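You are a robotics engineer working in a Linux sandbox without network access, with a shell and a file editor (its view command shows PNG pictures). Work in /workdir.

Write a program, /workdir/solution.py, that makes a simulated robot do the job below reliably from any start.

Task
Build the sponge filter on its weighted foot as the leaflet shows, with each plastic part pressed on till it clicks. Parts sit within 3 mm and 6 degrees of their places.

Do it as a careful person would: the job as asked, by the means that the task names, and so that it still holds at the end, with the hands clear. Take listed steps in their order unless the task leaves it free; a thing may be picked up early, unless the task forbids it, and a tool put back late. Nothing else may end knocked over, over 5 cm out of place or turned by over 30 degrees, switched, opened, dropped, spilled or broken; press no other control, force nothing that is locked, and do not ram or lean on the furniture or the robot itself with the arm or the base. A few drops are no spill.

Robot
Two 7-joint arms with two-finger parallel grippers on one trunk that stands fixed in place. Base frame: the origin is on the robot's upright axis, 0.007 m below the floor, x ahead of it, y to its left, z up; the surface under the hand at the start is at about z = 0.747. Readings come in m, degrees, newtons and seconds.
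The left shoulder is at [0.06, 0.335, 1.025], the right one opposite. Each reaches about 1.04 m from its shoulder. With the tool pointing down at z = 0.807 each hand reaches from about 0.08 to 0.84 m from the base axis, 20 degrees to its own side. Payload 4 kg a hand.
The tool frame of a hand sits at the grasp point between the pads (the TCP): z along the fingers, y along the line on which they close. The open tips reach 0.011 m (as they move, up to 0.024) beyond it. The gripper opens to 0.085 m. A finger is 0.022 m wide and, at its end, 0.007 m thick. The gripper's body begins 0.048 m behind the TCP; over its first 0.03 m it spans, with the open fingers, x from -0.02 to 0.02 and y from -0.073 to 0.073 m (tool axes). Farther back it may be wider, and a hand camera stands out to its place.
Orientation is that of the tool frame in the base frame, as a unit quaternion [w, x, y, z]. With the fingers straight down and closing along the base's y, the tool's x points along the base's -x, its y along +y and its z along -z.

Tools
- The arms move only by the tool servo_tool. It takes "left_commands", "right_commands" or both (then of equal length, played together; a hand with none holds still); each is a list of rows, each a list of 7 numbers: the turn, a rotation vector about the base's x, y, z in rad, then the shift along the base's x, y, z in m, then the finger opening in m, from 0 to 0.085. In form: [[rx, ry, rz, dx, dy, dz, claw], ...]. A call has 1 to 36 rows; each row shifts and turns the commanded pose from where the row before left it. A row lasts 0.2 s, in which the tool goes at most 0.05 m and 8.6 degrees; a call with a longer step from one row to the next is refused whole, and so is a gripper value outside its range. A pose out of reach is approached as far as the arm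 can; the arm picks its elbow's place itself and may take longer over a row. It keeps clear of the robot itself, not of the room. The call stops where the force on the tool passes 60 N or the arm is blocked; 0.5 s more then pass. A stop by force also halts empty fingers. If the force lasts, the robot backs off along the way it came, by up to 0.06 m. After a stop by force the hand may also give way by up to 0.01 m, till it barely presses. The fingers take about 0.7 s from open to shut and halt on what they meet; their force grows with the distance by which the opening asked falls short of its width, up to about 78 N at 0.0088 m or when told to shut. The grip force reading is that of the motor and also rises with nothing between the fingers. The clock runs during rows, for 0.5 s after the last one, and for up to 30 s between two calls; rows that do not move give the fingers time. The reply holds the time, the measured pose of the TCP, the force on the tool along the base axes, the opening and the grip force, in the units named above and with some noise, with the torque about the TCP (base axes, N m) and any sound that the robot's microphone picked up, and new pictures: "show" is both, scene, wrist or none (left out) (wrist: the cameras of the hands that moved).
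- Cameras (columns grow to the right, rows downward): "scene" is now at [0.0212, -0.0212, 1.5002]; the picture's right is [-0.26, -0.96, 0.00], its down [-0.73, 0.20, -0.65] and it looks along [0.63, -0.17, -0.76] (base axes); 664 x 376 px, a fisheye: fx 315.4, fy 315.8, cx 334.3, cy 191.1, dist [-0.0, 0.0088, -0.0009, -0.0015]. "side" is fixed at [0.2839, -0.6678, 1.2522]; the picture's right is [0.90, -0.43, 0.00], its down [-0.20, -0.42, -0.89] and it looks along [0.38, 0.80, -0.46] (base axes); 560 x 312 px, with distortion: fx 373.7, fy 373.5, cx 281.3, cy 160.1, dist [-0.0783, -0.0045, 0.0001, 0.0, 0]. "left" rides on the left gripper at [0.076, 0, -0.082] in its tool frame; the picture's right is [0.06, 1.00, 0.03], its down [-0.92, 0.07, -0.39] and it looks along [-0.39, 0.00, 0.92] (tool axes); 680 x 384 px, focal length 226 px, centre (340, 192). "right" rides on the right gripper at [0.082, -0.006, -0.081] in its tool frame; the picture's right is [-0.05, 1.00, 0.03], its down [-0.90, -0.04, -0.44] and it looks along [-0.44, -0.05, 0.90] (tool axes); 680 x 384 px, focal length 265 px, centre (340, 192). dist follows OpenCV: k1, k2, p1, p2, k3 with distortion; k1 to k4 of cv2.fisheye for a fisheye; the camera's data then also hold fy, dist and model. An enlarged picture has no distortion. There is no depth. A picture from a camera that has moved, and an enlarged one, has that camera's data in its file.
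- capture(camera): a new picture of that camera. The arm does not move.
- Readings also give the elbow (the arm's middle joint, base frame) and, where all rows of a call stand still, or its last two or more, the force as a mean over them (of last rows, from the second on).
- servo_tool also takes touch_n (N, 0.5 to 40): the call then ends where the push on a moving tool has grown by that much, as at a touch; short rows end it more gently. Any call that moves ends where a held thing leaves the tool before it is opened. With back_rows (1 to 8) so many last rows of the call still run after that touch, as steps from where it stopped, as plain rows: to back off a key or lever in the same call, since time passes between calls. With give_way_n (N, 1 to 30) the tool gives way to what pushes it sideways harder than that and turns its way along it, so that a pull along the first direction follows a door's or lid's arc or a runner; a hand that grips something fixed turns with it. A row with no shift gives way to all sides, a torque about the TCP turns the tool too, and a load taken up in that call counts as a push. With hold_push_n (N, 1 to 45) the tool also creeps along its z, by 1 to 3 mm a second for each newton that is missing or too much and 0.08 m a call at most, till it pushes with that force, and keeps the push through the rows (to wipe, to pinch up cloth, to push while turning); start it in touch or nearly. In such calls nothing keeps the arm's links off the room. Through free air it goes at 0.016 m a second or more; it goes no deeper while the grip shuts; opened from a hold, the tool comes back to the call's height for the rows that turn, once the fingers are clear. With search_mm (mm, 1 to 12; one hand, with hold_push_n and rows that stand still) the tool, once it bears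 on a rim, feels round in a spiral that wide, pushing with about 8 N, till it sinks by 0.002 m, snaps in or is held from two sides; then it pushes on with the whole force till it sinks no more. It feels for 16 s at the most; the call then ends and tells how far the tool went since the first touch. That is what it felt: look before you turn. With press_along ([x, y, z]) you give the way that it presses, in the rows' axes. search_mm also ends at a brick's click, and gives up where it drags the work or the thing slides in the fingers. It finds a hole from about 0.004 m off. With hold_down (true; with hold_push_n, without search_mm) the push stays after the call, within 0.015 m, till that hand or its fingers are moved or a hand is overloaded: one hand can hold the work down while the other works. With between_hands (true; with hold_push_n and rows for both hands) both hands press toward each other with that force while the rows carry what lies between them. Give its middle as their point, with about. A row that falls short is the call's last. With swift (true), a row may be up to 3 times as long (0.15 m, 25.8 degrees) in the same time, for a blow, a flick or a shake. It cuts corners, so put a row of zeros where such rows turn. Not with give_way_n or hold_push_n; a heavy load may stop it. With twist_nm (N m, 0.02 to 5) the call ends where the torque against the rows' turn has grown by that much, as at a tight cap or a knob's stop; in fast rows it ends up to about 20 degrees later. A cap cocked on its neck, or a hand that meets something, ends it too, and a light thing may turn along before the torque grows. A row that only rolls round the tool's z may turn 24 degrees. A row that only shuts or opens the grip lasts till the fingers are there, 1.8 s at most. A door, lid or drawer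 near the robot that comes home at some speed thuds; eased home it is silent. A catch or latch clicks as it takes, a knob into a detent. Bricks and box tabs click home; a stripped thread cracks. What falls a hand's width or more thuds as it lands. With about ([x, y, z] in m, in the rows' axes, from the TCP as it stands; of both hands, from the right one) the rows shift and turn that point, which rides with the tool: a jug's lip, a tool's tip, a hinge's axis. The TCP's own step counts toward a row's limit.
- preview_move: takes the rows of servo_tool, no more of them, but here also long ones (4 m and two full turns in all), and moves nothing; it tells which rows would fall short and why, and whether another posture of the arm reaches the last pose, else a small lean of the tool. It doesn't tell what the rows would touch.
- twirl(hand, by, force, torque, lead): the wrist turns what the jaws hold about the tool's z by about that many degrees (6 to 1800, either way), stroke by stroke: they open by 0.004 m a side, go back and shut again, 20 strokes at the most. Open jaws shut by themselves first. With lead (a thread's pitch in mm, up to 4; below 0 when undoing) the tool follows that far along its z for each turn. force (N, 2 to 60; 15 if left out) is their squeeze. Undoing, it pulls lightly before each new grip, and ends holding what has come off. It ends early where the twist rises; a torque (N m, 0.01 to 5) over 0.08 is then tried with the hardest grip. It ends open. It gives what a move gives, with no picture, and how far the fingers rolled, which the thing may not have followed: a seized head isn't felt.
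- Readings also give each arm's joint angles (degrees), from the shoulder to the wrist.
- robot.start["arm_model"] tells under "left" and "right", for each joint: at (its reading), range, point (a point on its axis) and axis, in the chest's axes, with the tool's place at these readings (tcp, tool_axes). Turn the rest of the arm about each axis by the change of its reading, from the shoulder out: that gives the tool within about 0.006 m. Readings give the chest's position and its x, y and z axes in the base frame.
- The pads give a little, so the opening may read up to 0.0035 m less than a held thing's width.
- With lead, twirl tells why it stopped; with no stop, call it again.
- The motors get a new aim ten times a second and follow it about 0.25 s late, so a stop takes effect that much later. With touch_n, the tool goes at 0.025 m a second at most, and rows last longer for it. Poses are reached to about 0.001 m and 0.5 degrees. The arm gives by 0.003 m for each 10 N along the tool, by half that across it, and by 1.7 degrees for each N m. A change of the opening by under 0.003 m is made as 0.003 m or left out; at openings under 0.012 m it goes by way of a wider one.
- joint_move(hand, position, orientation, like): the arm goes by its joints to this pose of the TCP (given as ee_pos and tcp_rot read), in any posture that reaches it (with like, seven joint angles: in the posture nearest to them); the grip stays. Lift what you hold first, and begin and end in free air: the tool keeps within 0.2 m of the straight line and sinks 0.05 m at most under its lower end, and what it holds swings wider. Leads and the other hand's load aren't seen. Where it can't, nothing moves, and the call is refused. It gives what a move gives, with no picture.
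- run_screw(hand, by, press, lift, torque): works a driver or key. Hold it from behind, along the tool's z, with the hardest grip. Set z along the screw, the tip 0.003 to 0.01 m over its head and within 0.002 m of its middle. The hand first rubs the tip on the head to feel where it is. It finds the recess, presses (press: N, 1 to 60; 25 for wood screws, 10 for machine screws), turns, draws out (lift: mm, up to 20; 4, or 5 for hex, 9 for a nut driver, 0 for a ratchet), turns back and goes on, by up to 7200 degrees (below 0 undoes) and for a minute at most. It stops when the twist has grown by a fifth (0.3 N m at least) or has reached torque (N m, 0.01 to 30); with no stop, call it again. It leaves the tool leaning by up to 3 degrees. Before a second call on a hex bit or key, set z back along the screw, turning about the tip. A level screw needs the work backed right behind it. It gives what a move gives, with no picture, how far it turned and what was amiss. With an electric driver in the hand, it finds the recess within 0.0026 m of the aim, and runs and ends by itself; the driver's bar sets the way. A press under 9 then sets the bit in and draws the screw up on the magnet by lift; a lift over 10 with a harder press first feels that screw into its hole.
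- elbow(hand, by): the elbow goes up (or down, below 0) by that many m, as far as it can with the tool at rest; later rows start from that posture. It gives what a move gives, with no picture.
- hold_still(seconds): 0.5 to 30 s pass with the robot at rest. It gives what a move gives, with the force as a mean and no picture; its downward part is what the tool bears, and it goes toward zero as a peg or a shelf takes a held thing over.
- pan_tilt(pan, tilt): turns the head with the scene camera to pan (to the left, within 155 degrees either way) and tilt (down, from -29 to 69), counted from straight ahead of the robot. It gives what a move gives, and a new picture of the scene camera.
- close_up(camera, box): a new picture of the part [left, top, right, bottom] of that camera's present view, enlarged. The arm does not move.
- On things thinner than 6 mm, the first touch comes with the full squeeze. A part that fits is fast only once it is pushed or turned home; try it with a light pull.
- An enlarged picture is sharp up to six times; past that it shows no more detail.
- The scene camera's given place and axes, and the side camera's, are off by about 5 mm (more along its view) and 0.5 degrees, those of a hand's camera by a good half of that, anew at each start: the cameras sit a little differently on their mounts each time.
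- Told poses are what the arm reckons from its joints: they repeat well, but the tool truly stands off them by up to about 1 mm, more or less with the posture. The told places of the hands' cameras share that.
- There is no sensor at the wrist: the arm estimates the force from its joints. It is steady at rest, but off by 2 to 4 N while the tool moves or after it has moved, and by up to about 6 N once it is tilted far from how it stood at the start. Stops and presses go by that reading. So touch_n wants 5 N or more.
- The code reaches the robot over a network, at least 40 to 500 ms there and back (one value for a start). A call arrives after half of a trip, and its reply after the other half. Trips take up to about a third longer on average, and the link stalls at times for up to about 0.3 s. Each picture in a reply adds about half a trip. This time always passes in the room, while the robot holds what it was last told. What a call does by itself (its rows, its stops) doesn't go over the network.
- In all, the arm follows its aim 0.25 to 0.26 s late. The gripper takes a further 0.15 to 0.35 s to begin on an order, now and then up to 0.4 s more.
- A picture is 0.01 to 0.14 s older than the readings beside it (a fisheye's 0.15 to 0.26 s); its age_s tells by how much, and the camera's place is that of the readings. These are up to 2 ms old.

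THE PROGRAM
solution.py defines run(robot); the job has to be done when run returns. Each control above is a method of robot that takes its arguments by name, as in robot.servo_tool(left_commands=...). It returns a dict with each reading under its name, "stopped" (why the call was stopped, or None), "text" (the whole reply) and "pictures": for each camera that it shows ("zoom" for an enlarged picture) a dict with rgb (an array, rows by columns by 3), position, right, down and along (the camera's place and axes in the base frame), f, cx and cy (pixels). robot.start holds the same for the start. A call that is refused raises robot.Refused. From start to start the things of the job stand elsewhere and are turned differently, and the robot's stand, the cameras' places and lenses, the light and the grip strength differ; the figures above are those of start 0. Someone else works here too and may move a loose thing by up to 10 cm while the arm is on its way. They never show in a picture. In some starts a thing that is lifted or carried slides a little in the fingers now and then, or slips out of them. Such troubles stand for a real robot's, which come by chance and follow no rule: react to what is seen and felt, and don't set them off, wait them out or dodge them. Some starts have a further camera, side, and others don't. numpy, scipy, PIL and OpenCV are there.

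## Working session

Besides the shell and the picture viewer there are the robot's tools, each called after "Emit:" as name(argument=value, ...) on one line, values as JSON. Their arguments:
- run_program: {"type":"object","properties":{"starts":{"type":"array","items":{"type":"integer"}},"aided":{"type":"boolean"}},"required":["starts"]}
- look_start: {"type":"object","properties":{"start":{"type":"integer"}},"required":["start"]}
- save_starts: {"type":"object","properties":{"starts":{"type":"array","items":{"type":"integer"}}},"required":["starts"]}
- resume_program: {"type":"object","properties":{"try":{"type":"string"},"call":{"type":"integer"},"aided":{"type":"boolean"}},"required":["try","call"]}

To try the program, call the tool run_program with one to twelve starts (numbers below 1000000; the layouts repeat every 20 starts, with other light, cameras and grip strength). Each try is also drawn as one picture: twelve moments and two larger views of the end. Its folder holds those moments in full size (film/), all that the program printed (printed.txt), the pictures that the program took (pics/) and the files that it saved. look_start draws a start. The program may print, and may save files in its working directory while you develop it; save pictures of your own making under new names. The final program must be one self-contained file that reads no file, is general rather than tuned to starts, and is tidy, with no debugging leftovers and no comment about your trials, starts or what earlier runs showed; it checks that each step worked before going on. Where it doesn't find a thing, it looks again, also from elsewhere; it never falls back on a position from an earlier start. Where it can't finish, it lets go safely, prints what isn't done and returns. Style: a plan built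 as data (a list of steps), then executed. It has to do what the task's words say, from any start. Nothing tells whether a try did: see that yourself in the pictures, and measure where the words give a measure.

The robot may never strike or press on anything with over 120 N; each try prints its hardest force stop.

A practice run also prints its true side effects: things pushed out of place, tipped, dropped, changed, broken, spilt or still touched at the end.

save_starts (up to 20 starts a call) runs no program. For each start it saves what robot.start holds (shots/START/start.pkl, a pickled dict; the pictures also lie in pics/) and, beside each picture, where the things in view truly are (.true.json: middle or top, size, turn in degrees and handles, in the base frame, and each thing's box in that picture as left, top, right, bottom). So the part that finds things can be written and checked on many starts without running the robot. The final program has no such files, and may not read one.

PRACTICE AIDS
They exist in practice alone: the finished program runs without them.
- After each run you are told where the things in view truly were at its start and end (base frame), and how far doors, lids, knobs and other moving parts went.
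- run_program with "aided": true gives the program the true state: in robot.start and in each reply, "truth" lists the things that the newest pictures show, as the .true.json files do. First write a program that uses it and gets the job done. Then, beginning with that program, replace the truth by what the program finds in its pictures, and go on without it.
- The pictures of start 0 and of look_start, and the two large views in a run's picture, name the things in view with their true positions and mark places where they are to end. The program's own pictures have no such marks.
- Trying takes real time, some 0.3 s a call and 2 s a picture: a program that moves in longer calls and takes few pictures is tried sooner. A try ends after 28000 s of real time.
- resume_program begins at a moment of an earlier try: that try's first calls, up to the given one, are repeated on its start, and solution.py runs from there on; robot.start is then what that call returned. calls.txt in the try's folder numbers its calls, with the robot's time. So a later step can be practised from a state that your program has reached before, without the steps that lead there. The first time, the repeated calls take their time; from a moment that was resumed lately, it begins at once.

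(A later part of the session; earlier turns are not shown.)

```bash
cd /workdir; dev/L 014 ' jm | pr | follow True| map | pegs|measured'
```

```text
#### 014_start2
 6.5 calib left [-0.5 4. 8.1] [-0.1 -0.1 -0.1]
 17.4 calib right [0.3 -3.4 0.5] [0.2 0.2 0.4]
 71.9 ===== slotted core
 101.1 GRASP slotted core right cost 0.2 w 22/36 in tool [-68.6 -0. 31.2] pick tilt 75 roll -0 place tilt 75 hd 45 0.8s 6
 124.7 again 0.62 [-0.9 -0.2 0.4] err[-0.5 -0.7 0.9] tilt 0.1/0 d007
 131.0 again 0.66 [-0.2 -0.2 -0.3] err[-0.7 -1. 0.6] tilt 0.0/0 d008
 150.5 DEBUGERR Traceback (most recent call last):
 File "solution.py", line 1930, in g
 try: after(r, *a, **k)
 ~~~~~^^^^^^^^^^^^
 File "solution.py", line 1986, in _paf
 n = _save([P.behind((sc.filter_shape(), sc.foot), (part.shape, pose)) for P in pictures], [(part.shape, pose), (sc.socket.shape, sc.foot @ sc.built[sc.socket])], "at " + part.name)
 File "solution.py", line 1914, in _save
 cv2.imwrite(name + ".jpg", np.hstack(ims))
 ~~~~~~~~~^^^^^
 return _nx.concatenate(arrs, 1, dtype=dtype, casting=casting)
 ~~~~~~~~~~~~~~~^^^^^^^^^^^^^^^^^^^^^^^^^^^^^^^^^^^^^^^
ValueError: all the input array dimensions except for the concatenation axis must match exactly, but along dimension 0, the array at index 0 has size 384 and the array at index 2 has size 66

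 160.9 DEBUGERR Traceback (most recent call last):
 File "solution.py", line 1930, in g
 try: after(r, *a, **k)
 ~~~~~^^^^^^^^^^^^
 File "solution.py", line 1986, in _paf
 n = _save([P.behind((sc.filter_shape(), sc.foot), (part.shape, pose)) for P in pictures], [(part.shape, pose), (sc.socket.shape, sc.foot @ sc.built[sc.socket])], "at " + part.name)
 File "solution.py", line 1914, in _save
 cv2.imwrite(name + ".jpg", np.hstack(ims))
 ~~~~~~~~~^^^^^
 return _nx.concatenate(arrs, 1, dtype=dtype, casting=casting)
 ~~~~~~~~~~~~~~~^^^^^^^^^^^^^^^^^^^^^^^^^^^^^^^^^^^^^^^
ValueError: all the input array dimensions except for the concatenation axis must match exactly, but along dimension 0, the array at index 0 has size 384 and the array at index 2 has size 66

 176.1 pressed 10.0 of 9.0
 190.5 ! servo_tool stopped in row 1 (right hand): the arm was blocked; the comm heard None
 192.0 pressed 4.5 of 8.7
 197.2 DEBUGERR Traceback (most recent call last):
 File "solution.py", line 1930, in g
 try: after(r, *a, **k)
 ~~~~~^^^^^^^^^^^^
 File "solution.py", line 1986, in _paf
 n = _save([P.behind((sc.filter_shape(), sc.foot), (part.shape, pose)) for P in pictures], [(part.shape, pose), (sc.socket.shape, sc.foot @ sc.built[sc.socket])], "at " + part.name)
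 File "solution.py", line 1914, in _save
 cv2.imwrite(name + ".jpg", np.hstack(ims))
 ~~~~~~~~~^^^^^
 return _nx.concatenate(arrs, 1, dtype=dtype, casting=casting)
 ~~~~~~~~~~~~~~~^^^^^^^^^^^^^^^^^^^^^^^^^^^^^^^^^^^^^^^
ValueError: all the input array dimensions except for the concatenation axis must match exactly, but along dimension 0, the array at index 0 has size 384 and the array at index 1 has size 66

 197.2 PUSH slotted core
 214.9 follow False [681.4 106.5 734.5] 0.0s d012_follow
 214.9 SETBACK the filter is not where it was
 231.2 DEBUGERR Traceback (most recent call last):
 File "solution.py", line 1930, in g
 try: after(r, *a, **k)
 ~~~~~^^^^^^^^^^^^
 File "solution.py", line 1986, in _paf
 n = _save([P.behind((sc.filter_shape(), sc.foot), (part.shape, pose)) for P in pictures], [(part.shape, pose), (sc.socket.shape, sc.foot @ sc.built[sc.socket])], "at " + part.name)
 File "solution.py", line 1914, in _save
 cv2.imwrite(name + ".jpg", np.hstack(ims))
 ~~~~~~~~~^^^^^
 return _nx.concatenate(arrs, 1, dtype=dtype, casting=casting)
 ~~~~~~~~~~~~~~~^^^^^^^^^^^^^^^^^^^^^^^^^^^^^^^^^^^^^^^
ValueError: all the input array dimensions except for the concatenation axis must match exactly, but along dimension 0, the array at index 0 has size 384 and the array at index 1 has size 66

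 231.2 PUSH slotted core
 251.3 follow False [681.4 106.5 734.5] 0.0s d014_follow
 251.3 SETBACK the filter is not where it was
 267.4 DEBUGERR Traceback (most recent call last):
 File "solution.py", line 1930, in g
 try: after(r, *a, **k)
 ~~~~~^^^^^^^^^^^^
 File "solution.py", line 1986, in _paf
 n = _save([P.behind((sc.filter_shape(), sc.foot), (part.shape, pose)) for P in pictures], [(part.shape, pose), (sc.socket.shape, sc.foot @ sc.built[sc.socket])], "at " + part.name)
 File "solution.py", line 1914, in _save
 cv2.imwrite(name + ".jpg", np.hstack(ims))
 ~~~~~~~~~^^^^^
 return _nx.concatenate(arrs, 1, dtype=dtype, casting=casting)
 ~~~~~~~~~~~~~~~^^^^^^^^^^^^^^^^^^^^^^^^^^^^^^^^^^^^^^^
ValueError: all the input array dimensions except for the concatenation axis must match exactly, but along dimension 0, the array at index 0 has size 384 and the array at index 1 has size 66

 267.4 PUSH slotted core
 287.6 follow False [681.4 106.5 734.5] 0.0s d016_follow
 287.6 SETBACK the filter is not where it was
 303.8 DEBUGERR Traceback (most recent call last):
 File "solution.py", line 1930, in g
 try: after(r, *a, **k)
 ~~~~~^^^^^^^^^^^^
 File "solution.py", line 1986, in _paf
 n = _save([P.behind((sc.filter_shape(), sc.foot), (part.shape, pose)) for P in pictures], [(part.shape, pose), (sc.socket.shape, sc.foot @ sc.built[sc.socket])], "at " + part.name)
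 File "solution.py", line 1914, in _save
 cv2.imwrite(name + ".jpg", np.hstack(ims))
 ~~~~~~~~~^^^^^
 return _nx.concatenate(arrs, 1, dtype=dtype, casting=casting)
 ~~~~~~~~~~~~~~~^^^^^^^^^^^^^^^^^^^^^^^^^^^^^^^^^^^^^^^
ValueError: all the input array dimensions except for the concatenation axis must match exactly, but along dimension 0, the array at index 0 has size 384 and the array at index 1 has size 66

 303.8 PUSH slotted core
 324.0 follow False [681.4 106.5 734.5] 0.0s d018_follow
 324.0 SETBACK the filter is not where it was
 340.1 DEBUGERR Traceback (most recent call last):
 File "solution.py", line 1930, in g
 try: after(r, *a, **k)
 ~~~~~^^^^^^^^^^^^
 File "solution.py", line 1986, in _paf
 n = _save([P.behind((sc.filter_shape(), sc.foot), (part.shape, pose)) for P in pictures], [(part.shape, pose), (sc.socket.shape, sc.foot @ sc.built[sc.socket])], "at " + part.name)
 File "solution.py", line 1914, in _save
 cv2.imwrite(name + ".jpg", np.hstack(ims))
 ~~~~~~~~~^^^^^
 return _nx.concatenate(arrs, 1, dtype=dtype, casting=casting)
 ~~~~~~~~~~~~~~~^^^^^^^^^^^^^^^^^^^^^^^^^^^^^^^^^^^^^^^
ValueError: all the input array dimensions except for the concatenation axis must match exactly, but along dimension 0, the array at index 0 has size 384 and the array at index 1 has size 66

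 340.1 PUSH slotted core
 360.4 follow False [681.4 106.5 734.5] 0.0s d020_follow
 360.4 SETBACK the filter is not where it was
 376.7 END real 384 cpu 36
```

```bash
cd /workdir && wc -l dev/src/*.py dev/debug.py && cat dev/src/10_geometry.py dev/src/30_things.py
```

```text
  214 dev/src/10_geometry.py
  269 dev/src/20_vision.py
  123 dev/src/30_things.py
  210 dev/src/40_finding.py
  134 dev/src/50_scene.py
  413 dev/src/60_robot.py
   96 dev/src/70_grasping.py
  199 dev/src/80_surveying.py
  224 dev/src/90_building.py
  103 dev/debug.py
 1985 total
import copy
import itertools
from contextlib import suppress
from dataclasses import dataclass, field, replace
from functools import cache, cached_property
from operator import attrgetter, itemgetter

import cv2
import numpy as np
from scipy.linalg import block_diag
from scipy.spatial import KDTree
from scipy.spatial.transform import Rotation

MM = 0.001
X, Y, Z = np.eye(3)
first = itemgetter(0)


# ---------------------------------------------------------------- geometry

def unit(v):
    v = np.asarray(v, float)
    return v / np.maximum(np.linalg.norm(v, axis=-1, keepdims=True), 1e-12)


def turn(axis, degrees):
    return cv2.Rodrigues(np.radians(degrees) * np.asarray(axis, float))[0]


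def rotation_vector(R):
    return Rotation.from_matrix(R).as_rotvec()


def pointing(heading, tilt, roll=0):
    """The turn of a tool that points this far up from straight down; unrolled, it has its camera on top."""
    return turn(Z, heading) @ turn(Y, -tilt) @ turn(X, 180) @ turn(Z, roll)


def angle_between(a, b):
    return np.degrees(np.arccos(np.clip(unit(a) @ unit(b), -1, 1)))


def heading_of(v):
    return np.degrees(np.arctan2(v[1], v[0]))


def level_part(v):
    return v * (1, 1, 0)


def grid(*axes):
    return np.stack(np.meshgrid(*axes, indexing="ij"), -1).reshape(-1, len(axes))


def spaced(a, b, step):
    """Values or points from a to b, both included, at most step apart."""
    return np.linspace(a, b, int(np.ceil(np.linalg.norm(np.subtract(b, a)) / step)) + 1)


def thinned(items, count):
    return items[np.linspace(0, len(items) - 1, min(count, len(items))).astype(int)]


def circle(radius, z, count):
    a = np.arange(count) * 2 * np.pi / count
    return np.c_[radius * np.cos(a), radius * np.sin(a), np.full(count, z)]


class Pose:
    """A rigid motion; pose @ other chains poses or moves points."""

    def __init__(self, R=None, p=(0, 0, 0)):
        self.R = np.eye(3) if R is None else np.asarray(R, float)
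        self.p = np.asarray(p, float)
        self.x, self.y, self.z = self.R.T

    def __matmul__(self, other):
        if isinstance(other, Pose):
            return Pose(self.R @ other.R, self.R @ other.p + self.p)
        return np.asarray(other) @ self.R.T + self.p

    @property
    def inverse(self):
        return Pose(self.R.T, -self.R.T @ self.p)

    def shifted(self, by):
        return Pose(self.R, self.p + by)

    def turned(self, R, about):
        return Pose(R @ self.R, R @ (self.p - about) + about)

    def way_to(self, other):
        """The rotation vector and the shift that lead to the other pose."""
        return np.r_[rotation_vector(other.R @ self.R.T), other.p - self.p]

    def halfway_to(self, other):
        way = self.way_to(other) / 2
        return Pose(cv2.Rodrigues(way[:3])[0] @ self.R, self.p + way[3:])

    def tilted_to(self, tilt):
        """Its turn, changed by the least that sets its z at this angle from the vertical."""
        return turn(unit(np.cross(Z, self.z)), tilt - angle_between(Z, self.z)) @ self.R


class Round:
    """A solid of revolution. Its outline runs upward as (radius, height) in mm; marks are circles on its faces."""

    def __init__(self, outline, marks=(), pose=Pose()):
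        self.outline = np.array(outline) * MM
        self.circles = np.array([*outline, *marks]) * MM
        self.bands = [(a, b) for a, b in zip(self.outline, self.outline[1:]) if b[1] > a[1]]
        self.pose = pose
        self.hulls = [pose @ np.vstack([circle(*a, 24), circle(*b, 24)]) for a, b in self.bands]

    def skin(self, step):
        closed = [(0, self.outline[0, 1]), *self.outline, (0, self.outline[-1, 1])]
        rings = np.vstack([spaced(a, b, step)[1:] for a, b in zip(closed, closed[1:])])
        return self.pose @ np.vstack([circle(r, z, int(2 * np.pi * r / step) + 1) for r, z in rings])

    def edges(self, eye, step):
        """Points and tangents of its circles and of its contour as seen from the eye."""
        eye = self.pose.inverse @ eye
        points = [circle(r, z, int(2 * np.pi * r / step) + 3) for r, z in self.circles]
        tangents = [np.c_[-p[:, 1], p[:, 0], 0 * p[:, 2]] for p in points]
        for (r0, z0), (r1, z1) in self.bands:
            cosine = (r0 + (eye[2] - z0) * (r1 - r0) / (z1 - z0)) / max(np.hypot(*eye[:2]), 1e-9)
            for side in (-1, 1) if abs(cosine) < 1 else ():
                a = np.arctan2(eye[1], eye[0]) + side * np.arccos(cosine)
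                out = np.array([np.cos(a), np.sin(a), 0])
                line = spaced(out * r0 + Z * z0, out * r1 + Z * z1, step)
                points.append((line[1:] + line[:-1]) / 2)
                tangents.append(line[1:] - line[:-1])
        return self.pose @ np.vstack(points), unit(np.vstack(tangents)) @ self.pose.R.T

    def hides(self, eye, points):
        back = self.pose.inverse
        eye, points = back @ eye, back @ points
        (r0, z0), (r1, z1) = np.transpose(self.bands, (1, 2, 0))[..., None]
        (x, y, z), (dx, dy, dz) = points.T, unit(eye - points).T + 1e-9
        enter, leave = np.sort([(z0 - z) / dz, (z1 - z) / dz], 0).clip(0.4 * MM, np.linalg.norm(eye - points, axis=1))
        probes = np.array([enter, leave, np.clip(-(x * dx + y * dy) / (dx * dx + dy * dy), enter, leave)])
        radius = r0 + (r1 - r0) * (z + probes * dz - z0) / (z1 - z0)
        return ((np.hypot(x + probes * dx, y + probes * dy) < radius - 0.02 * MM) & (enter < leave)).any((0, 1))


class Block:
    """A box between two corners in mm. Lines, if given, are the edges by which it is known in a picture."""

    def __init__(self, low, high, lines=None, pose=Pose()):
        self.low, self.high = np.minimum(low, high) * MM, np.maximum(low, high) * MM
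        self.pose = pose
        corners = grid(*zip(self.low, self.high))
        self.hulls = [pose @ corners]
        self.lines = (np.array(lines) * MM if lines else
                      [(a, b) for a, b in itertools.combinations(corners, 2) if (a != b).sum() == 1])

    def skin(self, step):
        points = grid(*(spaced(a, b, step) for a, b in zip(self.low, self.high)))
        return self.pose @ points[(np.isclose(points, self.low) | np.isclose(points, self.high)).any(1)]

    def edges(self, eye, step):
        lines = [spaced(a, b, step) for a, b in self.lines]
        points = np.vstack([(line[1:] + line[:-1]) / 2 for line in lines])
        return self.pose @ points, unit(np.vstack([np.diff(line, axis=0) for line in lines])) @ self.pose.R.T

    def hides(self, eye, points):
        back = self.pose.inverse
        eye, points = back @ eye, back @ points
        way = eye - points + 1e-12
        a, b = (self.low + 0.02 * MM - points) / way, (self.high - 0.02 * MM - points) / way
        enter, leave = np.minimum(a, b).max(1).clip(0), np.maximum(a, b).min(1)
        return (enter < leave) & (leave < 1)


class Shape:
    """A rigid thing made of rounds and blocks."""

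    def __init__(self, *pieces, grain=2.5 * MM):
        self.pieces, self.grain = pieces, grain
        self.hulls = [hull for piece in pieces for hull in piece.hulls]
        self.corners = np.vstack(self.hulls)
        self.radius, self.height = self.corners[:, 1:].max(0)
        self.middle = Z * (self.height + self.corners[:, 2].min()) / 2
        self.reach = np.linalg.norm(self.corners - self.middle, axis=1).max()

    @cached_property
    def skin(self):
        return np.vstack([piece.skin(self.grain) for piece in self.pieces])

    def hides(self, pose, eye, points):
        back = pose.inverse
        return np.any([piece.hides(back @ eye, back @ points) for piece in self.pieces], 0)

    def edges(self, pose, eye, step):
        """Points and tangents of the edges that the eye can see."""
        found = [piece.edges(pose.inverse @ eye, step) for piece in self.pieces]
        points, tangents = pose @ np.vstack([f[0] for f in found]), np.vstack([f[1] for f in found]) @ pose.R.T
        seen = ~self.hides(pose, eye, points)
        return points[seen], tangents[seen]

    def pieces_at(self, pose):
        pieces = [copy.copy(piece) for piece in self.pieces]
        for piece in pieces:
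            piece.pose, piece.hulls = pose @ piece.pose, [pose @ hull for hull in piece.hulls]
        return pieces

    def centred(self, R, middle):
        return Pose(R, middle - R @ self.middle)

    def rest_height(self, R):
        """How high its middle is over a level surface on which it rests, turned by R."""
        return -((self.corners - self.middle) @ R[2]).min()


# ---------------------------------------------------------------- the things of the job and the plan

@dataclass
class Pinch:
    """A hold for the pads: across this width, anywhere from low to high on the frame's z (all in mm)."""

    width: float
    low: float
    high: float
    azimuths: range = range(0, 360, 15)
    frame: Pose = Pose()


def by_the_ends(length):
    return Pinch(length, -4, 4, range(0, 360, 180), Pose(np.c_[-Y, Z, -X], Z * length * MM / 2))


@dataclass(eq=False)
class Thing:
    """Rests are the (tilt, spin) in which it can lie on a level; leans are those that an edge or a fall may add.

    Squeeze is by how much the opening asked falls short of its width when it is carried.
    """

    name: str
    shape: Shape
    colour: object
    rests: tuple
    leans: tuple = ()
    pinches: tuple = ()
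    squeeze: float = 5 * MM
    round: bool = True
    reversible: bool = False
    soft: bool = False

    def turns(self, tilt, spin, step=12):
        if self.round:
            step /= max(np.sin(np.radians(tilt)), 1e-3)
        circuit = 180 if self.reversible and tilt % 90 == 0 else 360
        return [turn(Z, yaw) @ turn(Y, tilt) @ turn(Z, spin) for yaw in np.arange(0, circuit, step)]

    @property
    def end_for_end(self):
        return Pose().turned(turn(X, 180), self.shape.middle)


def ring(name, height, colour, **traits):
    shape = Shape(Round([(28.5, 0), (28.5, height)], [(13, 0), (13, height)]))
    return Thing(name, shape, colour, (UPRIGHT, LYING), ((15, 0),), (Pinch(57, 1, height - 1), by_the_ends(height)),
                 reversible=True, **traits)


UPRIGHT, LYING, UPSIDE_DOWN = (0, 0), (90, 0), (180, 0)
DARK = colour_within((-3, -0.7), (-0.14, 0.14), (-0.1, 0.22))
GREEN = colour_within((-2, -0.2), (-1.3, -0.25), (-0.9, -0.1))

FOOT = Thing("weighted foot", Shape(Round([(42, 0), (45, 3), (45, 11), (40, 16), (7, 16), (7, 27), (6, 28)])),
             colour_within((-3, -0.35), (-0.14, 0.1), (-0.02, 0.22)), (UPRIGHT,))
CORE = Thing("slotted core", Shape(Round([(10.8, 0), (10.8, 99.2), (10, 100)], [(8, 0), (8, 100)])),
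             GREEN, (UPRIGHT, LYING), pinches=(Pinch(21.6, 45, 98),))
CERAMIC = ring("ceramic ring", 20, colour_within((-0.3, 0.6), (0.02, 0.13), (-0.26, -0.09)), squeeze=3 * MM)
COARSE = ring("coarse sponge", 36, colour_within((-2, 0), (-1.5, -0.4), (0.5, 1.2)), squeeze=2.3 * MM, soft=True)
FINE = ring("fine sponge", 28, DARK, squeeze=2.3 * MM, soft=True)
STONE = Thing("air stone", Shape(Round([(5, 0), (6, 1), (6, 29), (5, 30)])),
              colour_within((-1.2, 0.4), (-0.7, -0.28), (0.16, 0.44)), (UPRIGHT, LYING), ((72, 0),),
              (Pinch(12, 8, 29), by_the_ends(30)), reversible=True)
CAP = Thing("sponge cap",
            Shape(Round([(23, 0), (23, 4), (15, 4), (15, 29), (12, 32), (7.5, 32), (7.5, 41), (6.5, 42)], [(5.5, 42)])),
            GREEN, (UPRIGHT, (108, 0)), ((15, 0), (88, 0), (128, 0), UPSIDE_DOWN), (Pinch(30, 6, 29),),
            squeeze=4 * MM, soft=True)
TUBE = Thing("lift tube", Shape(Round([(10, 0), (10, 56)], [(8.5, 0), (8.5, 56)])),
             colour_within((-0.8, 0.4), (-0.55, -0.17), (-0.4, -0.06)), (LYING, UPRIGHT), ((76, 0),),
             (Pinch(20, 8, 54), by_the_ends(56)), squeeze=3 * MM, reversible=True)
SPOUT = Thing("outlet spout",
              Shape(Round([(13.5, 0), (13.5, 29.4), (11, 32), (4, 32), (4, 39), (3, 40)], [(11.5, 0)]),
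                    Round([(7.75, 5), (7.75, 28.1)], [(5.75, 28.1)], Pose(turn(Y, 90), 20 * MM * Z))),
              DARK, ((90, 79), (90, -79), UPRIGHT),
              ((110, 80), (110, -80), (130, 75), (130, -75), (70, 80), (70, -80), (90, 180), (40, 0), (150, 0)),
              (Pinch(41.6, 14, 26, range(90, 360, 180), Pose(p=7.3 * MM * X)), Pinch(27, 1, 28), by_the_ends(40)),
              round=False)
INLET = Thing("air inlet", Shape(Round([(8, 0), (8, 13), (4, 15), (2.2, 15), (2.2, 20), (2.8, 20), (1.9, 26)], [(5.2, 0)])),
              colour_within((-2, 0.3), (0.55, 2), (-0.5, 0.3)), (LYING, UPRIGHT), ((70, 0), (115, 0)),
              (Pinch(16, 1, 13), by_the_ends(26)))
RINGS = CERAMIC, COARSE, FINE
PARTS = FOOT, COARSE, FINE, CERAMIC, CORE, CAP, SPOUT, TUBE, STONE, INLET

BOARD_HEIGHT = 9 * MM
BOARDS = tuple(Thing("board", Shape(Block((-80, -105, 0), (80, 105, 9)), grain=3 * MM),
                     colour_within((-1, -0.15), (0.13, 0.33), (-0.55, -0.1)), (UPRIGHT,), round=False, reversible=True)
               for _ in range(2))
PEGS = Shape(*(Round([(6.5, 9), (6.5, 17)], pose=Pose(p=(x, 0.073, 0))) for x in (-0.04, 0.04)))

LEAFLET = Shape(Block((-210, 0, 0), (210, 3, 300)), grain=5 * MM)
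LEAFLET_LEAN = 28
PANELS = np.array([(x, 0, z) for z in (225, 138, 51) for x in (-150, -50, 50, 150)]) * MM
RING_PANELS = 3, 4, 5


@dataclass
class Step:
    """A part goes on from above: its lower end meets the filter at the mouth and is home at the seat.

    Both are heights over the foot's underside.
    """

    part: Thing
    mouth: float
    seat: float
    clicks: bool


def build_plan(rings):
    """The leaflet's steps, with the rings in this order."""
    ring_seats = 16 * MM + np.cumsum([0] + [part.shape.height for part in rings])
    return [
        Step(CORE, 28 * MM, 16 * MM, clicks=True),
        *(Step(part, 116 * MM, seat, clicks=False) for part, seat in zip(rings, ring_seats)),
        Step(STONE, 116 * MM, 98 * MM, clicks=False),
        Step(CAP, 128 * MM, 101 * MM, clicks=True),
        Step(TUBE, 143 * MM, 133 * MM, clicks=True),
        Step(SPOUT, 189 * MM, 177 * MM, clicks=True),
        Step(INLET, 217 * MM, 209 * MM, clicks=True),
    ]
```

```bash
cd /workdir && cat dev/src/60_robot.py
```

```text
# ---------------------------------------------------------------- the robot

WIDE_OPEN = 0.085
ELBOW_ROOM = 0.8
JOINT_STIFFNESS = np.array([560, 560, 2500, 2500, 450, 450, 450])


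class Link:
    """Passes calls on to the robot, keeps its latest readings and counts the clicks that it hears."""

    def __init__(self, robot):
        self.robot, self.readings, self.clicks = robot, dict(robot.start), 0

    def call(self, name, **arguments):
        try:
            reply = getattr(self.robot, name)(**{key: np.asarray(value).tolist() for key, value in arguments.items()})
        except self.robot.Refused as refusal:
            raise Setback(f"{name} was refused: {refusal}") from None
        self.readings.update(reply)
        self.clicks += any(sound in str(reply.get("heard")) for sound in ("snap", "click"))
        return reply


def camera_pose(shot):
    return Pose(Rotation.from_matrix(np.c_[shot["right"], shot["down"], shot["along"]]).as_matrix(), shot["position"])


class View:
    """What a camera sees from where it stands: its whole picture, and close-ups that match it in colour."""

    def __init__(self, link, camera, correction, bare, **traits):
        self.link, self.camera, self.correction, self.traits = link, camera, correction, traits
        self.whole = whole = self.picture(link.call("capture", camera=camera)["pictures"][camera])
        table = whole.project(bare[whole.shows(bare)])
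        whole.image /= commonest_colour(whole.sample(table if len(table) > 20 else self.spread(whole)))

    @staticmethod
    def spread(picture):
        return grid(*(np.arange(10, side - 10, 12) for side in picture.size))

    def picture(self, shot):
        return Picture(np.float32(shot["rgb"]) / 150, self.correction @ camera_pose(shot), shot["f"],
                       np.array([shot["cx"], shot["cy"]]) - 0.5,
                       fisheye=shot["dist"] if shot.get("model") == "fisheye" else None, **self.traits)

    def close_up(self, points):
        """An enlarged picture that takes in these points."""
        whole = self.whole
        pixels = whole.project(points).clip(0, whole.size)
        middle, half = (pixels.max(0) + pixels.min(0)) / 2, np.maximum(np.ptp(pixels, axis=0) / 2, 32)
        if whole.fisheye is None:
            half = (half / whole.size).max() * whole.size
        middle = middle.clip(half, whole.size - half)
        box = np.round(np.r_[middle - half, middle + half]).astype(int)
        picture = self.picture(self.link.call("close_up", camera=self.camera, box=box)["pictures"]["zoom"])
        pixels = self.spread(picture)
        same = whole.sample(whole.project(picture.camera.p + picture.ray(pixels)))
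        picture.image *= np.median((same + 1e-3) / (picture.sample(pixels) + 1e-3), 0)
        return picture

    def around(self, point, radius):
        return self.close_up(point + circle(radius, 0, 8) @ self.whole.camera.R.T)


class Arm:
    """The kinematics of an arm with a ball shoulder, an elbow and a ball wrist."""

    SWIVELS = np.arange(-60, 61, 5.0)

    def __init__(self, model, chest):
        self.axes, self.points, self.at = (np.array(model[key]) for key in ("axis", "point", "at"))
        self.chest, self.tool = chest, Pose(np.transpose(model["tool_axes"]), model["tcp"])
        self.low, self.high = np.transpose(model["range"])
        points, axes, stretched = self.stance(np.zeros(7))
        self.signs, self.shoulder, self.flange = np.round(axes.sum(1)), points[1], np.round(stretched.R)
        self.upper_arm, self.forearm, self.hand = np.diff([*points[1::2, 2], stretched.p[2]])

    def stance(self, joints):
        """A point and the axis of each joint, and the tool's pose."""
        link, points, axes = self.chest, [], []
        for axis, point, angle in zip(unit(self.axes), self.points, joints - self.at):
            points.append(link @ point)
            axes.append(link.R @ axis)
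            link = link @ Pose().turned(turn(axis, angle), point)
        return np.array(points), np.array(axes), link @ self.tool

    def jacobian(self, joints):
        points, axes, tool = self.stance(joints)
        return np.c_[axes, np.cross(axes, tool.p - points)].T

    def give(self, joints, lever):
        """How far the aim has to lead the tool for each newton that it presses down at this offset from the TCP."""
        jacobian = self.jacobian(joints)
        return jacobian / JOINT_STIFFNESS @ jacobian.T @ np.r_[np.cross(lever, -Z), -Z]

    def rough_posture(self, pose, near=0, within=np.inf):
        """The strain and the joint angles of the easiest posture for this pose; out of reach the strain is infinite."""
        wrist = pose.p - self.hand * pose.z
        span, line = np.linalg.norm(wrist - self.shoulder), unit(wrist - self.shoulder)
        upper, fore = self.upper_arm, self.forearm
        if not 0.265 < span < upper + fore - 0.012 or (wrist[0] < 0.25 and abs(wrist[1]) < 0.3):
            return np.inf, None
        rise = np.arccos((upper ** 2 + span ** 2 - fore ** 2) / (2 * upper * span))
        bend = np.arccos((span ** 2 - upper ** 2 - fore ** 2) / (2 * upper * fore))
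        aside, swivels = unit(np.cross(Z, line)), np.radians(self.SWIVELS)[:, None]
        out = np.cross(line, aside) * np.cos(swivels) + aside * np.sin(swivels)
        along, hinge = line * np.cos(rise) + out * np.sin(rise), np.cross(out, line)
        shoulders = np.stack([np.cross(hinge, along), hinge, along], 2)
        wrists = np.swapaxes(shoulders @ turn(Y, np.degrees(bend)), 1, 2) @ pose.R @ self.flange.T

        def ball(R, sign):
            return np.c_[np.arctan2(sign * R[:, 1, 2], sign * R[:, 0, 2]), sign * np.arccos(R[:, 2, 2].clip(-1, 1)),
                         np.arctan2(sign * R[:, 2, 1], -sign * R[:, 2, 0])]

        joints = self.signs * np.degrees(np.vstack([np.c_[ball(shoulders, a), 0 * swivels + bend, ball(wrists, b)]
                                                    for a in (1, -1) for b in (1, -1)]))
        leeway = np.minimum(joints - self.low, self.high - joints)
        strain = ((np.tile(self.SWIVELS, 4) / 40) ** 2 + ((joints[:, :6:2] / 120) ** 2).sum(1)
                  + ((25 - leeway).clip(0) ** 2).sum(1) / 150 + (1 - abs(joints[:, 5]) / 20).clip(0) ** 2)
        strain += (((joints - near) / within) ** 2).sum(1)
        strain[leeway.min(1) < 6] = np.inf
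        return strain.min(), joints[strain.argmin()]

    def strain(self, *poses):
        return max(self.rough_posture(pose)[0] for pose in poses)

    def posture(self, pose, near, within=170):
        """Joint angles that reach the pose exactly, best within so many degrees of those near; or None."""
        strain, joints = self.rough_posture(pose, near, within)
        if strain == np.inf:
            return None
        for _ in range(3):
            miss = self.stance(joints)[2].way_to(pose)
            joints = joints + np.degrees(np.linalg.lstsq(self.jacobian(joints), miss, rcond=0.01)[0])
        return joints


def finger_reach(opening):
    """How far the finger tips stand beyond the TCP."""
    return np.sqrt(0.05715 ** 2 - (opening / 2 - 0.0051) ** 2) - 0.03204


@cache
def gripper(gap):
    """The shapes of the fingers, of the rest of the hand and of the whole hand at this opening in mm."""
    half, tip = gap / 2, finger_reach(gap * MM) / MM

    def pairs(*boxes):
        return [Block((-x, side * (half + inner), tip - back), (x, side * (half + outer), tip - front))
                for x, inner, outer, back, front in boxes for side in (-1, 1)]

    fingers = pairs((11, 0, 7, 37.5, 0), (8, 7, 10, 20, 4), (8, 7, 14, 39, 18))
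    body = pairs((19.5, 1, 15, 72, 39), (13.5, 3, 31, 57, 39), (13.5, 15, max(31, 62 - half), 75, 55)) + [
        Block((low, -y, back), (high, y, front)) for low, high, y, back, front in (
            (-20, 20, max(half + 31, 62), -95, -48), (-38, 38, 43, -160, -70), (-46, 46, 46, -310, -150), (-53, -38, 18, -125, -88),
            (68, 95, 20, -105, -78), (38, 68, 15, -115, -95), (46, 95, 45, -170, -150))]
    return Shape(*fingers, grain=4 * MM), Shape(*body, grain=12 * MM), Shape(*fingers, *body, grain=25 * MM)


def open_pads():
    """The pads of the wide open gripper, with the edges that its own camera sees."""
    blocks = []
    for side in (-1, 1):
        face, seam, back = side * np.array([42.65, 44.2, 49.25])
        lines = [((x, y, -26.5), (x, y, 4)) for x, y in ((11, face), (11, seam), (11, back), (-11, face))]
        lines += [((11, face, -26.5), (11, back, -26.5)), ((11, face, -26.5), (-11, face, -26.5)),
                  ((4, face, 11), (-4, face, 11))]
        blocks.append(Block((-11, face, -26.5), (11, back, 11), lines))
    return Shape(*blocks)


@dataclass
class Load:
    """A held part with its pose in the tool's frame. It was taken from this opening, with the tool at the source."""

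    part: Thing
    pose: Pose
    width: float
    opening: float
    source: Pose


class Hand:
    def __init__(self, link, scene, side):
        self.link, self.scene, self.side = link, scene, side
        self.outward = 1 if side == "left" else -1
        start = link.readings
        self.arm = Arm(start["arm_model"][side], Pose(np.transpose(start["chest axes"]), start["chest position"]))
        self.mount = self.pose.inverse @ camera_pose(start["pictures"][side])
        self.rest = Pose(pointing(20 * self.outward, 20), (0.36, 0.44 * self.outward, 1.05))
        self.camera_error, self.opening = Pose(), WIDE_OPEN
        self.load = self.other = None

    def reading(self, name):
        return np.array(self.link.readings[f"{self.side}_{name}"])

    @property
    def pose(self):
        return Pose(Rotation.from_quat(np.roll(self.reading("tcp_rot"), -1)).as_matrix(), self.reading("ee_pos"))

    @property
    def joints(self):
        return self.reading("joint angles")

    @property
    def shape(self):
        return gripper(round(self.reading("finger_gap") / MM))[2]

    # seeing

    def view(self, doubt):
        correction = self.pose @ self.camera_error.inverse @ self.pose.inverse
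        screens = tuple((hand.shape, hand.pose) for hand in (self, self.other))
        return View(self.link, self.side, correction, self.scene.bare, screens=screens, doubt=doubt)

    def calibrate(self):
        """Find how the camera truly sits, from how it sees the open pads."""
        self.travel(Pose(pointing(0, 55), (0.52, 0.3 * self.outward, 1.08)))
        self.camera_error = Pose()
        pads, tool, view = open_pads(), self.pose, self.view(0.01 * MM)
        pictures = [replace(view.around(tool @ (0.004, y, -0.008), 0.02), screens=()) for y in (-0.046, 0.046)]
        middle = tool @ pads.middle
        ray = unit(middle - view.whole.camera.p)
        offsets = offsets_within((0.011, 0.011), 0.4 * MM) @ [tool.y, unit(np.cross(ray, tool.y))]
        hits = [search(pads, pictures, middle + depth * ray, [tool.R], offsets, pixel=0.4 * MM)[0]
                for depth in spaced(-0.021, 0.021, 1.5 * MM)]

        def best(poses, span):
            fits = [refine([Fit(pads, pose, 5 * MM, 1)], pictures, span)[0] for pose in poses]
            return max(fits, key=attrgetter("support")).pose

        rough = best([pose for _, pose in sorted(hits, key=first)[-5:]], 1.5 * MM)
        self.camera_error = tool.inverse @ best([rough.shifted(k * MM * rough.z) for k in range(-4, 5)], 0.7 * MM)

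    def look_at(self, point, heading, dip, distance=0.22, unlike=None, keep_off=()):
        """Bring the camera to see the point about along this heading and dip, and not from near the eye unlike."""
        self.grip(WIDE_OPEN)
        relief, others = self.scene.relief(), KDTree(np.vstack([self.other.cloud(self.other.joints), *keep_off]))
        stations = []
        for swing, steeper, farther in grid(np.arange(-70, 71, 10), np.arange(-10, 31, 10), (0, 0.03, 0.06, 0.1, 0.16)):
            R = pointing(heading + swing, 110 - dip - steeper)
            eye = point - R @ unit(self.mount.z - 0.08 * self.mount.y) * (distance + farther)
            pose = Pose(R, eye - R @ self.mount.p)
            if unlike is None or angle_between(eye - point, unlike - point) > 28:
                cost = (swing / 20) ** 2 + (steeper / 15) ** 2 + (farther / 0.07) ** 2 + 0.5 * self.arm.strain(pose)
                stations.append((cost, pose))
        for cost, pose in sorted(stations, key=first):
            if cost < np.inf and self.room(self.arm.posture(pose, self.joints), relief, others) > 0:
                return self.travel(pose)
        raise Setback("there is no room to look from")

    def check_load(self):
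        """Make sure by the fingers and the camera that the part is still held."""
        load = self.load
        felt = self.reading("finger_gap") > load.width - (0.015 if load.part.soft else 4 * MM)
        if not felt or colour_share(load.part, self.pose @ load.pose, [self.view(MM).whole]) < 0.2:
            self.load = None
            raise Setback(f"the {load.part.name} is not in the fingers")

    # going through free air

    def points(self):
        """Points of the hand and of its load, in the tool's frame."""
        load = [self.load.pose @ thinned(self.load.part.shape.skin, 151)] if self.load else []
        return np.vstack([self.shape.skin, *load])

    def cloud(self, joints):
        """Points of the arm, the hand and its load in this posture."""
        pivots, _, tool = self.arm.stance(joints)
        bones = np.vstack([spaced(pivots[k], pivots[k + 2], 0.05) for k in (1, 3)])
        return np.vstack([tool @ self.points(), *(bones + 0.05 * out for out in (X, Y, Z, -X, -Y, -Z))])

    def room(self, joints, relief, others):
        """What is left, beyond a safe distance, to the things on the table, to the other arm and to the sides."""
        cloud = self.cloud(joints)
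        apart = others.query(cloud, distance_upper_bound=0.05)[0].min()
        aside = abs(cloud[:, 1] - (self.scene.foot or Pose()).p[1]).max()
        return min(relief.clearance(cloud, 0 * Z, 18)[0] - 0.012, apart - 0.035, ELBOW_ROOM - aside)

    def raised(self, pose):
        """The pose lifted into free air."""
        clearance = self.scene.relief().clearance(self.points() @ pose.R.T, pose.p, 22)[0]
        return pose.shifted(max(0.03, 0.02 - clearance) * Z)

    def routes(self, goal):
        """Lists of (pose, joints) that lead to the goal, the most direct first."""
        arm, start, now = self.arm, self.pose, self.joints
        for within in (170, 40):
            last = arm.posture(goal, now, within)
            if last is None:
                return
            yield [(goal, last)]
            for rise, back in grid((0, 0.05, 0.1, 0.17, 0.25), (0, 0.08)):
                top = max(start.p[2], goal.p[2]) + rise
                a, b = (end.shifted((top - end.p[2]) * Z - back * X) for end in (start, goal))
                up, middle, over, rest = ((pose, arm.posture(pose, near, 60)) for pose, near in (
                    (a, now), (a.halfway_to(b), (now + last) / 2), (b, last), (self.rest, 0)))
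                for stations in ([middle], [up], [over], [up, over], [up, middle, over], [up, rest, over])[:5 + (rise > 0.15)]:
                    if all(joints is not None for _, joints in stations):
                        yield [*stations, (goal, last)]

    def legs_of(self, route, relief, others):
        """The route with its wide arcs halved, or None if the way isn't clear."""
        postures, legs = [self.joints, *(joints for _, joints in route)], []
        least = min(0, *(self.room(postures[end], relief, others) for end in (0, -1))) - 2 * MM
        for (pose, b), a in zip(route, postures):
            way = spaced(a, b, 3)
            track = np.array([self.arm.stance(joints)[2].p for joints in way])
            bulge = KDTree(spaced(track[0], track[-1], 0.02)).query(track)[0].max()
            if bulge > 0.3 or any(self.room(joints, relief, others) < least for joints in way):
                return None
            if bulge > 0.15 or track[:, 2].min() < track[[0, -1], 2].min() - 0.03:
                legs.append((self.arm.stance((a + b) / 2)[2], (a + b) / 2))
            legs.append((pose, b))
        return legs

    def travel(self, goal):
        """Go by the joints, over stations if the direct way isn't clear. The other hand makes way if need be."""
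        if self.is_at(goal):
            return
        relief, others = self.scene.relief(), KDTree(self.other.cloud(self.other.joints))
        for route in self.routes(goal):
            if legs := self.legs_of(route, relief, others):
                for pose, joints in legs:
                    self.swing(pose, joints)
                return
        if self.other.load or self.other.is_at(self.other.rest) or goal is self.rest:
            raise Setback(f"the {self.side} hand finds no clear way")
        self.other.park()
        self.travel(goal)

    def swing(self, pose, joints):
        quaternion = np.roll(Rotation.from_matrix(pose.R).as_quat(), 1)
        stopped = self.carry(lambda: self.link.call("joint_move", hand=self.side, position=pose.p,
                                                    orientation=quaternion, like=joints))
        if not self.is_at(pose):
            raise Setback(f"the {self.side} arm fell short: {stopped}")

    def carry(self, move):
        """Make the move; where it stops for a load that seems lost but is still there, go on. Tells why it stopped."""
        for _ in range(12):
            stopped = move()["stopped"]
            if "left the tool" not in str(stopped):
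                break
            if self.load:
                self.check_load()
        return stopped

    def is_at(self, pose, within=5 * MM):
        return np.linalg.norm(self.pose.way_to(pose) * (0.05, 0.05, 0.05, 1, 1, 1)) < within

    def park(self):
        self.travel(self.rest)
        if not self.load:
            self.grip(WIDE_OPEN)

    # short straight moves

    def servo(self, rows, **options):
        commands = {f"{self.side}_commands": [[*row, self.opening] for row in rows]}
        return self.link.call("servo_tool", **commands, **options)

    def grip(self, opening):
        if opening != self.opening:
            self.opening = opening
            self.servo(np.zeros((2, 6)))

    def glide(self, pose, stride=0.015, **options):
        def move():
            way = self.pose.way_to(pose)
            count = min(36, 1 + int(max(np.linalg.norm(way[:3]) / 0.09, np.linalg.norm(way[3:]) / stride)))
            return self.servo([way / count] * count, **options)

        return self.carry(move)

    def feel_down_to(self, pose):
        """Go down till the pose is reached or something is in the way. Tells whether it was reached."""
        for _ in range(5):
            before = self.pose.p[2]
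            if not self.glide(pose, 5 * MM, touch_n=8) or before - self.pose.p[2] < 2 * MM:
                break
        return self.is_at(pose, 3.5 * MM)

    def press(self, point, depth, force, clench=False):
        """Go straight down by this depth at most, bearing on the point, till a click or this force; then ease off.

        The arm is springy, so under load its aim is led on in such a way that the tool stays on its line.
        Tells how far the tool went.
        """
        start, clicks, tare = self.pose, self.link.clicks, self.reading("contact_force")[2]
        give = self.arm.give(self.joints, point - start.p)
        aim, gone, drift = np.zeros((3, 6))
        for _ in range(60):
            sunk, borne = -gone[5], max((aim[5] - gone[5]) / give[5], 0)
            felt = self.reading("contact_force")[2] - tare
            if self.link.clicks > clicks or sunk > depth - 0.3 * MM or max(felt, 0.6 * borne) > force:
                break
            if clench and borne > 7:
                self.grip(0)
            if borne > 3:
                wanted = give * (borne + 4) - drift
            else:
                stride = min(np.clip(min(sunk, depth - sunk) / 3, 2.5 * MM, 0.015), depth - sunk + 0.3 * MM)
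                wanted = np.r_[-drift[:5], give[5] * borne - stride]
            wanted[5] -= sunk
            stopped = self.servo([wanted - aim])["stopped"]
            gone = start.way_to(self.pose)
            aim = gone if stopped else wanted
            drift[:5] += 0.4 * gone[:5]
            if stopped and "left the tool" not in stopped:
                break
        self.servo([(gone - aim) / 3] * 3)
        return -gone[5]
```

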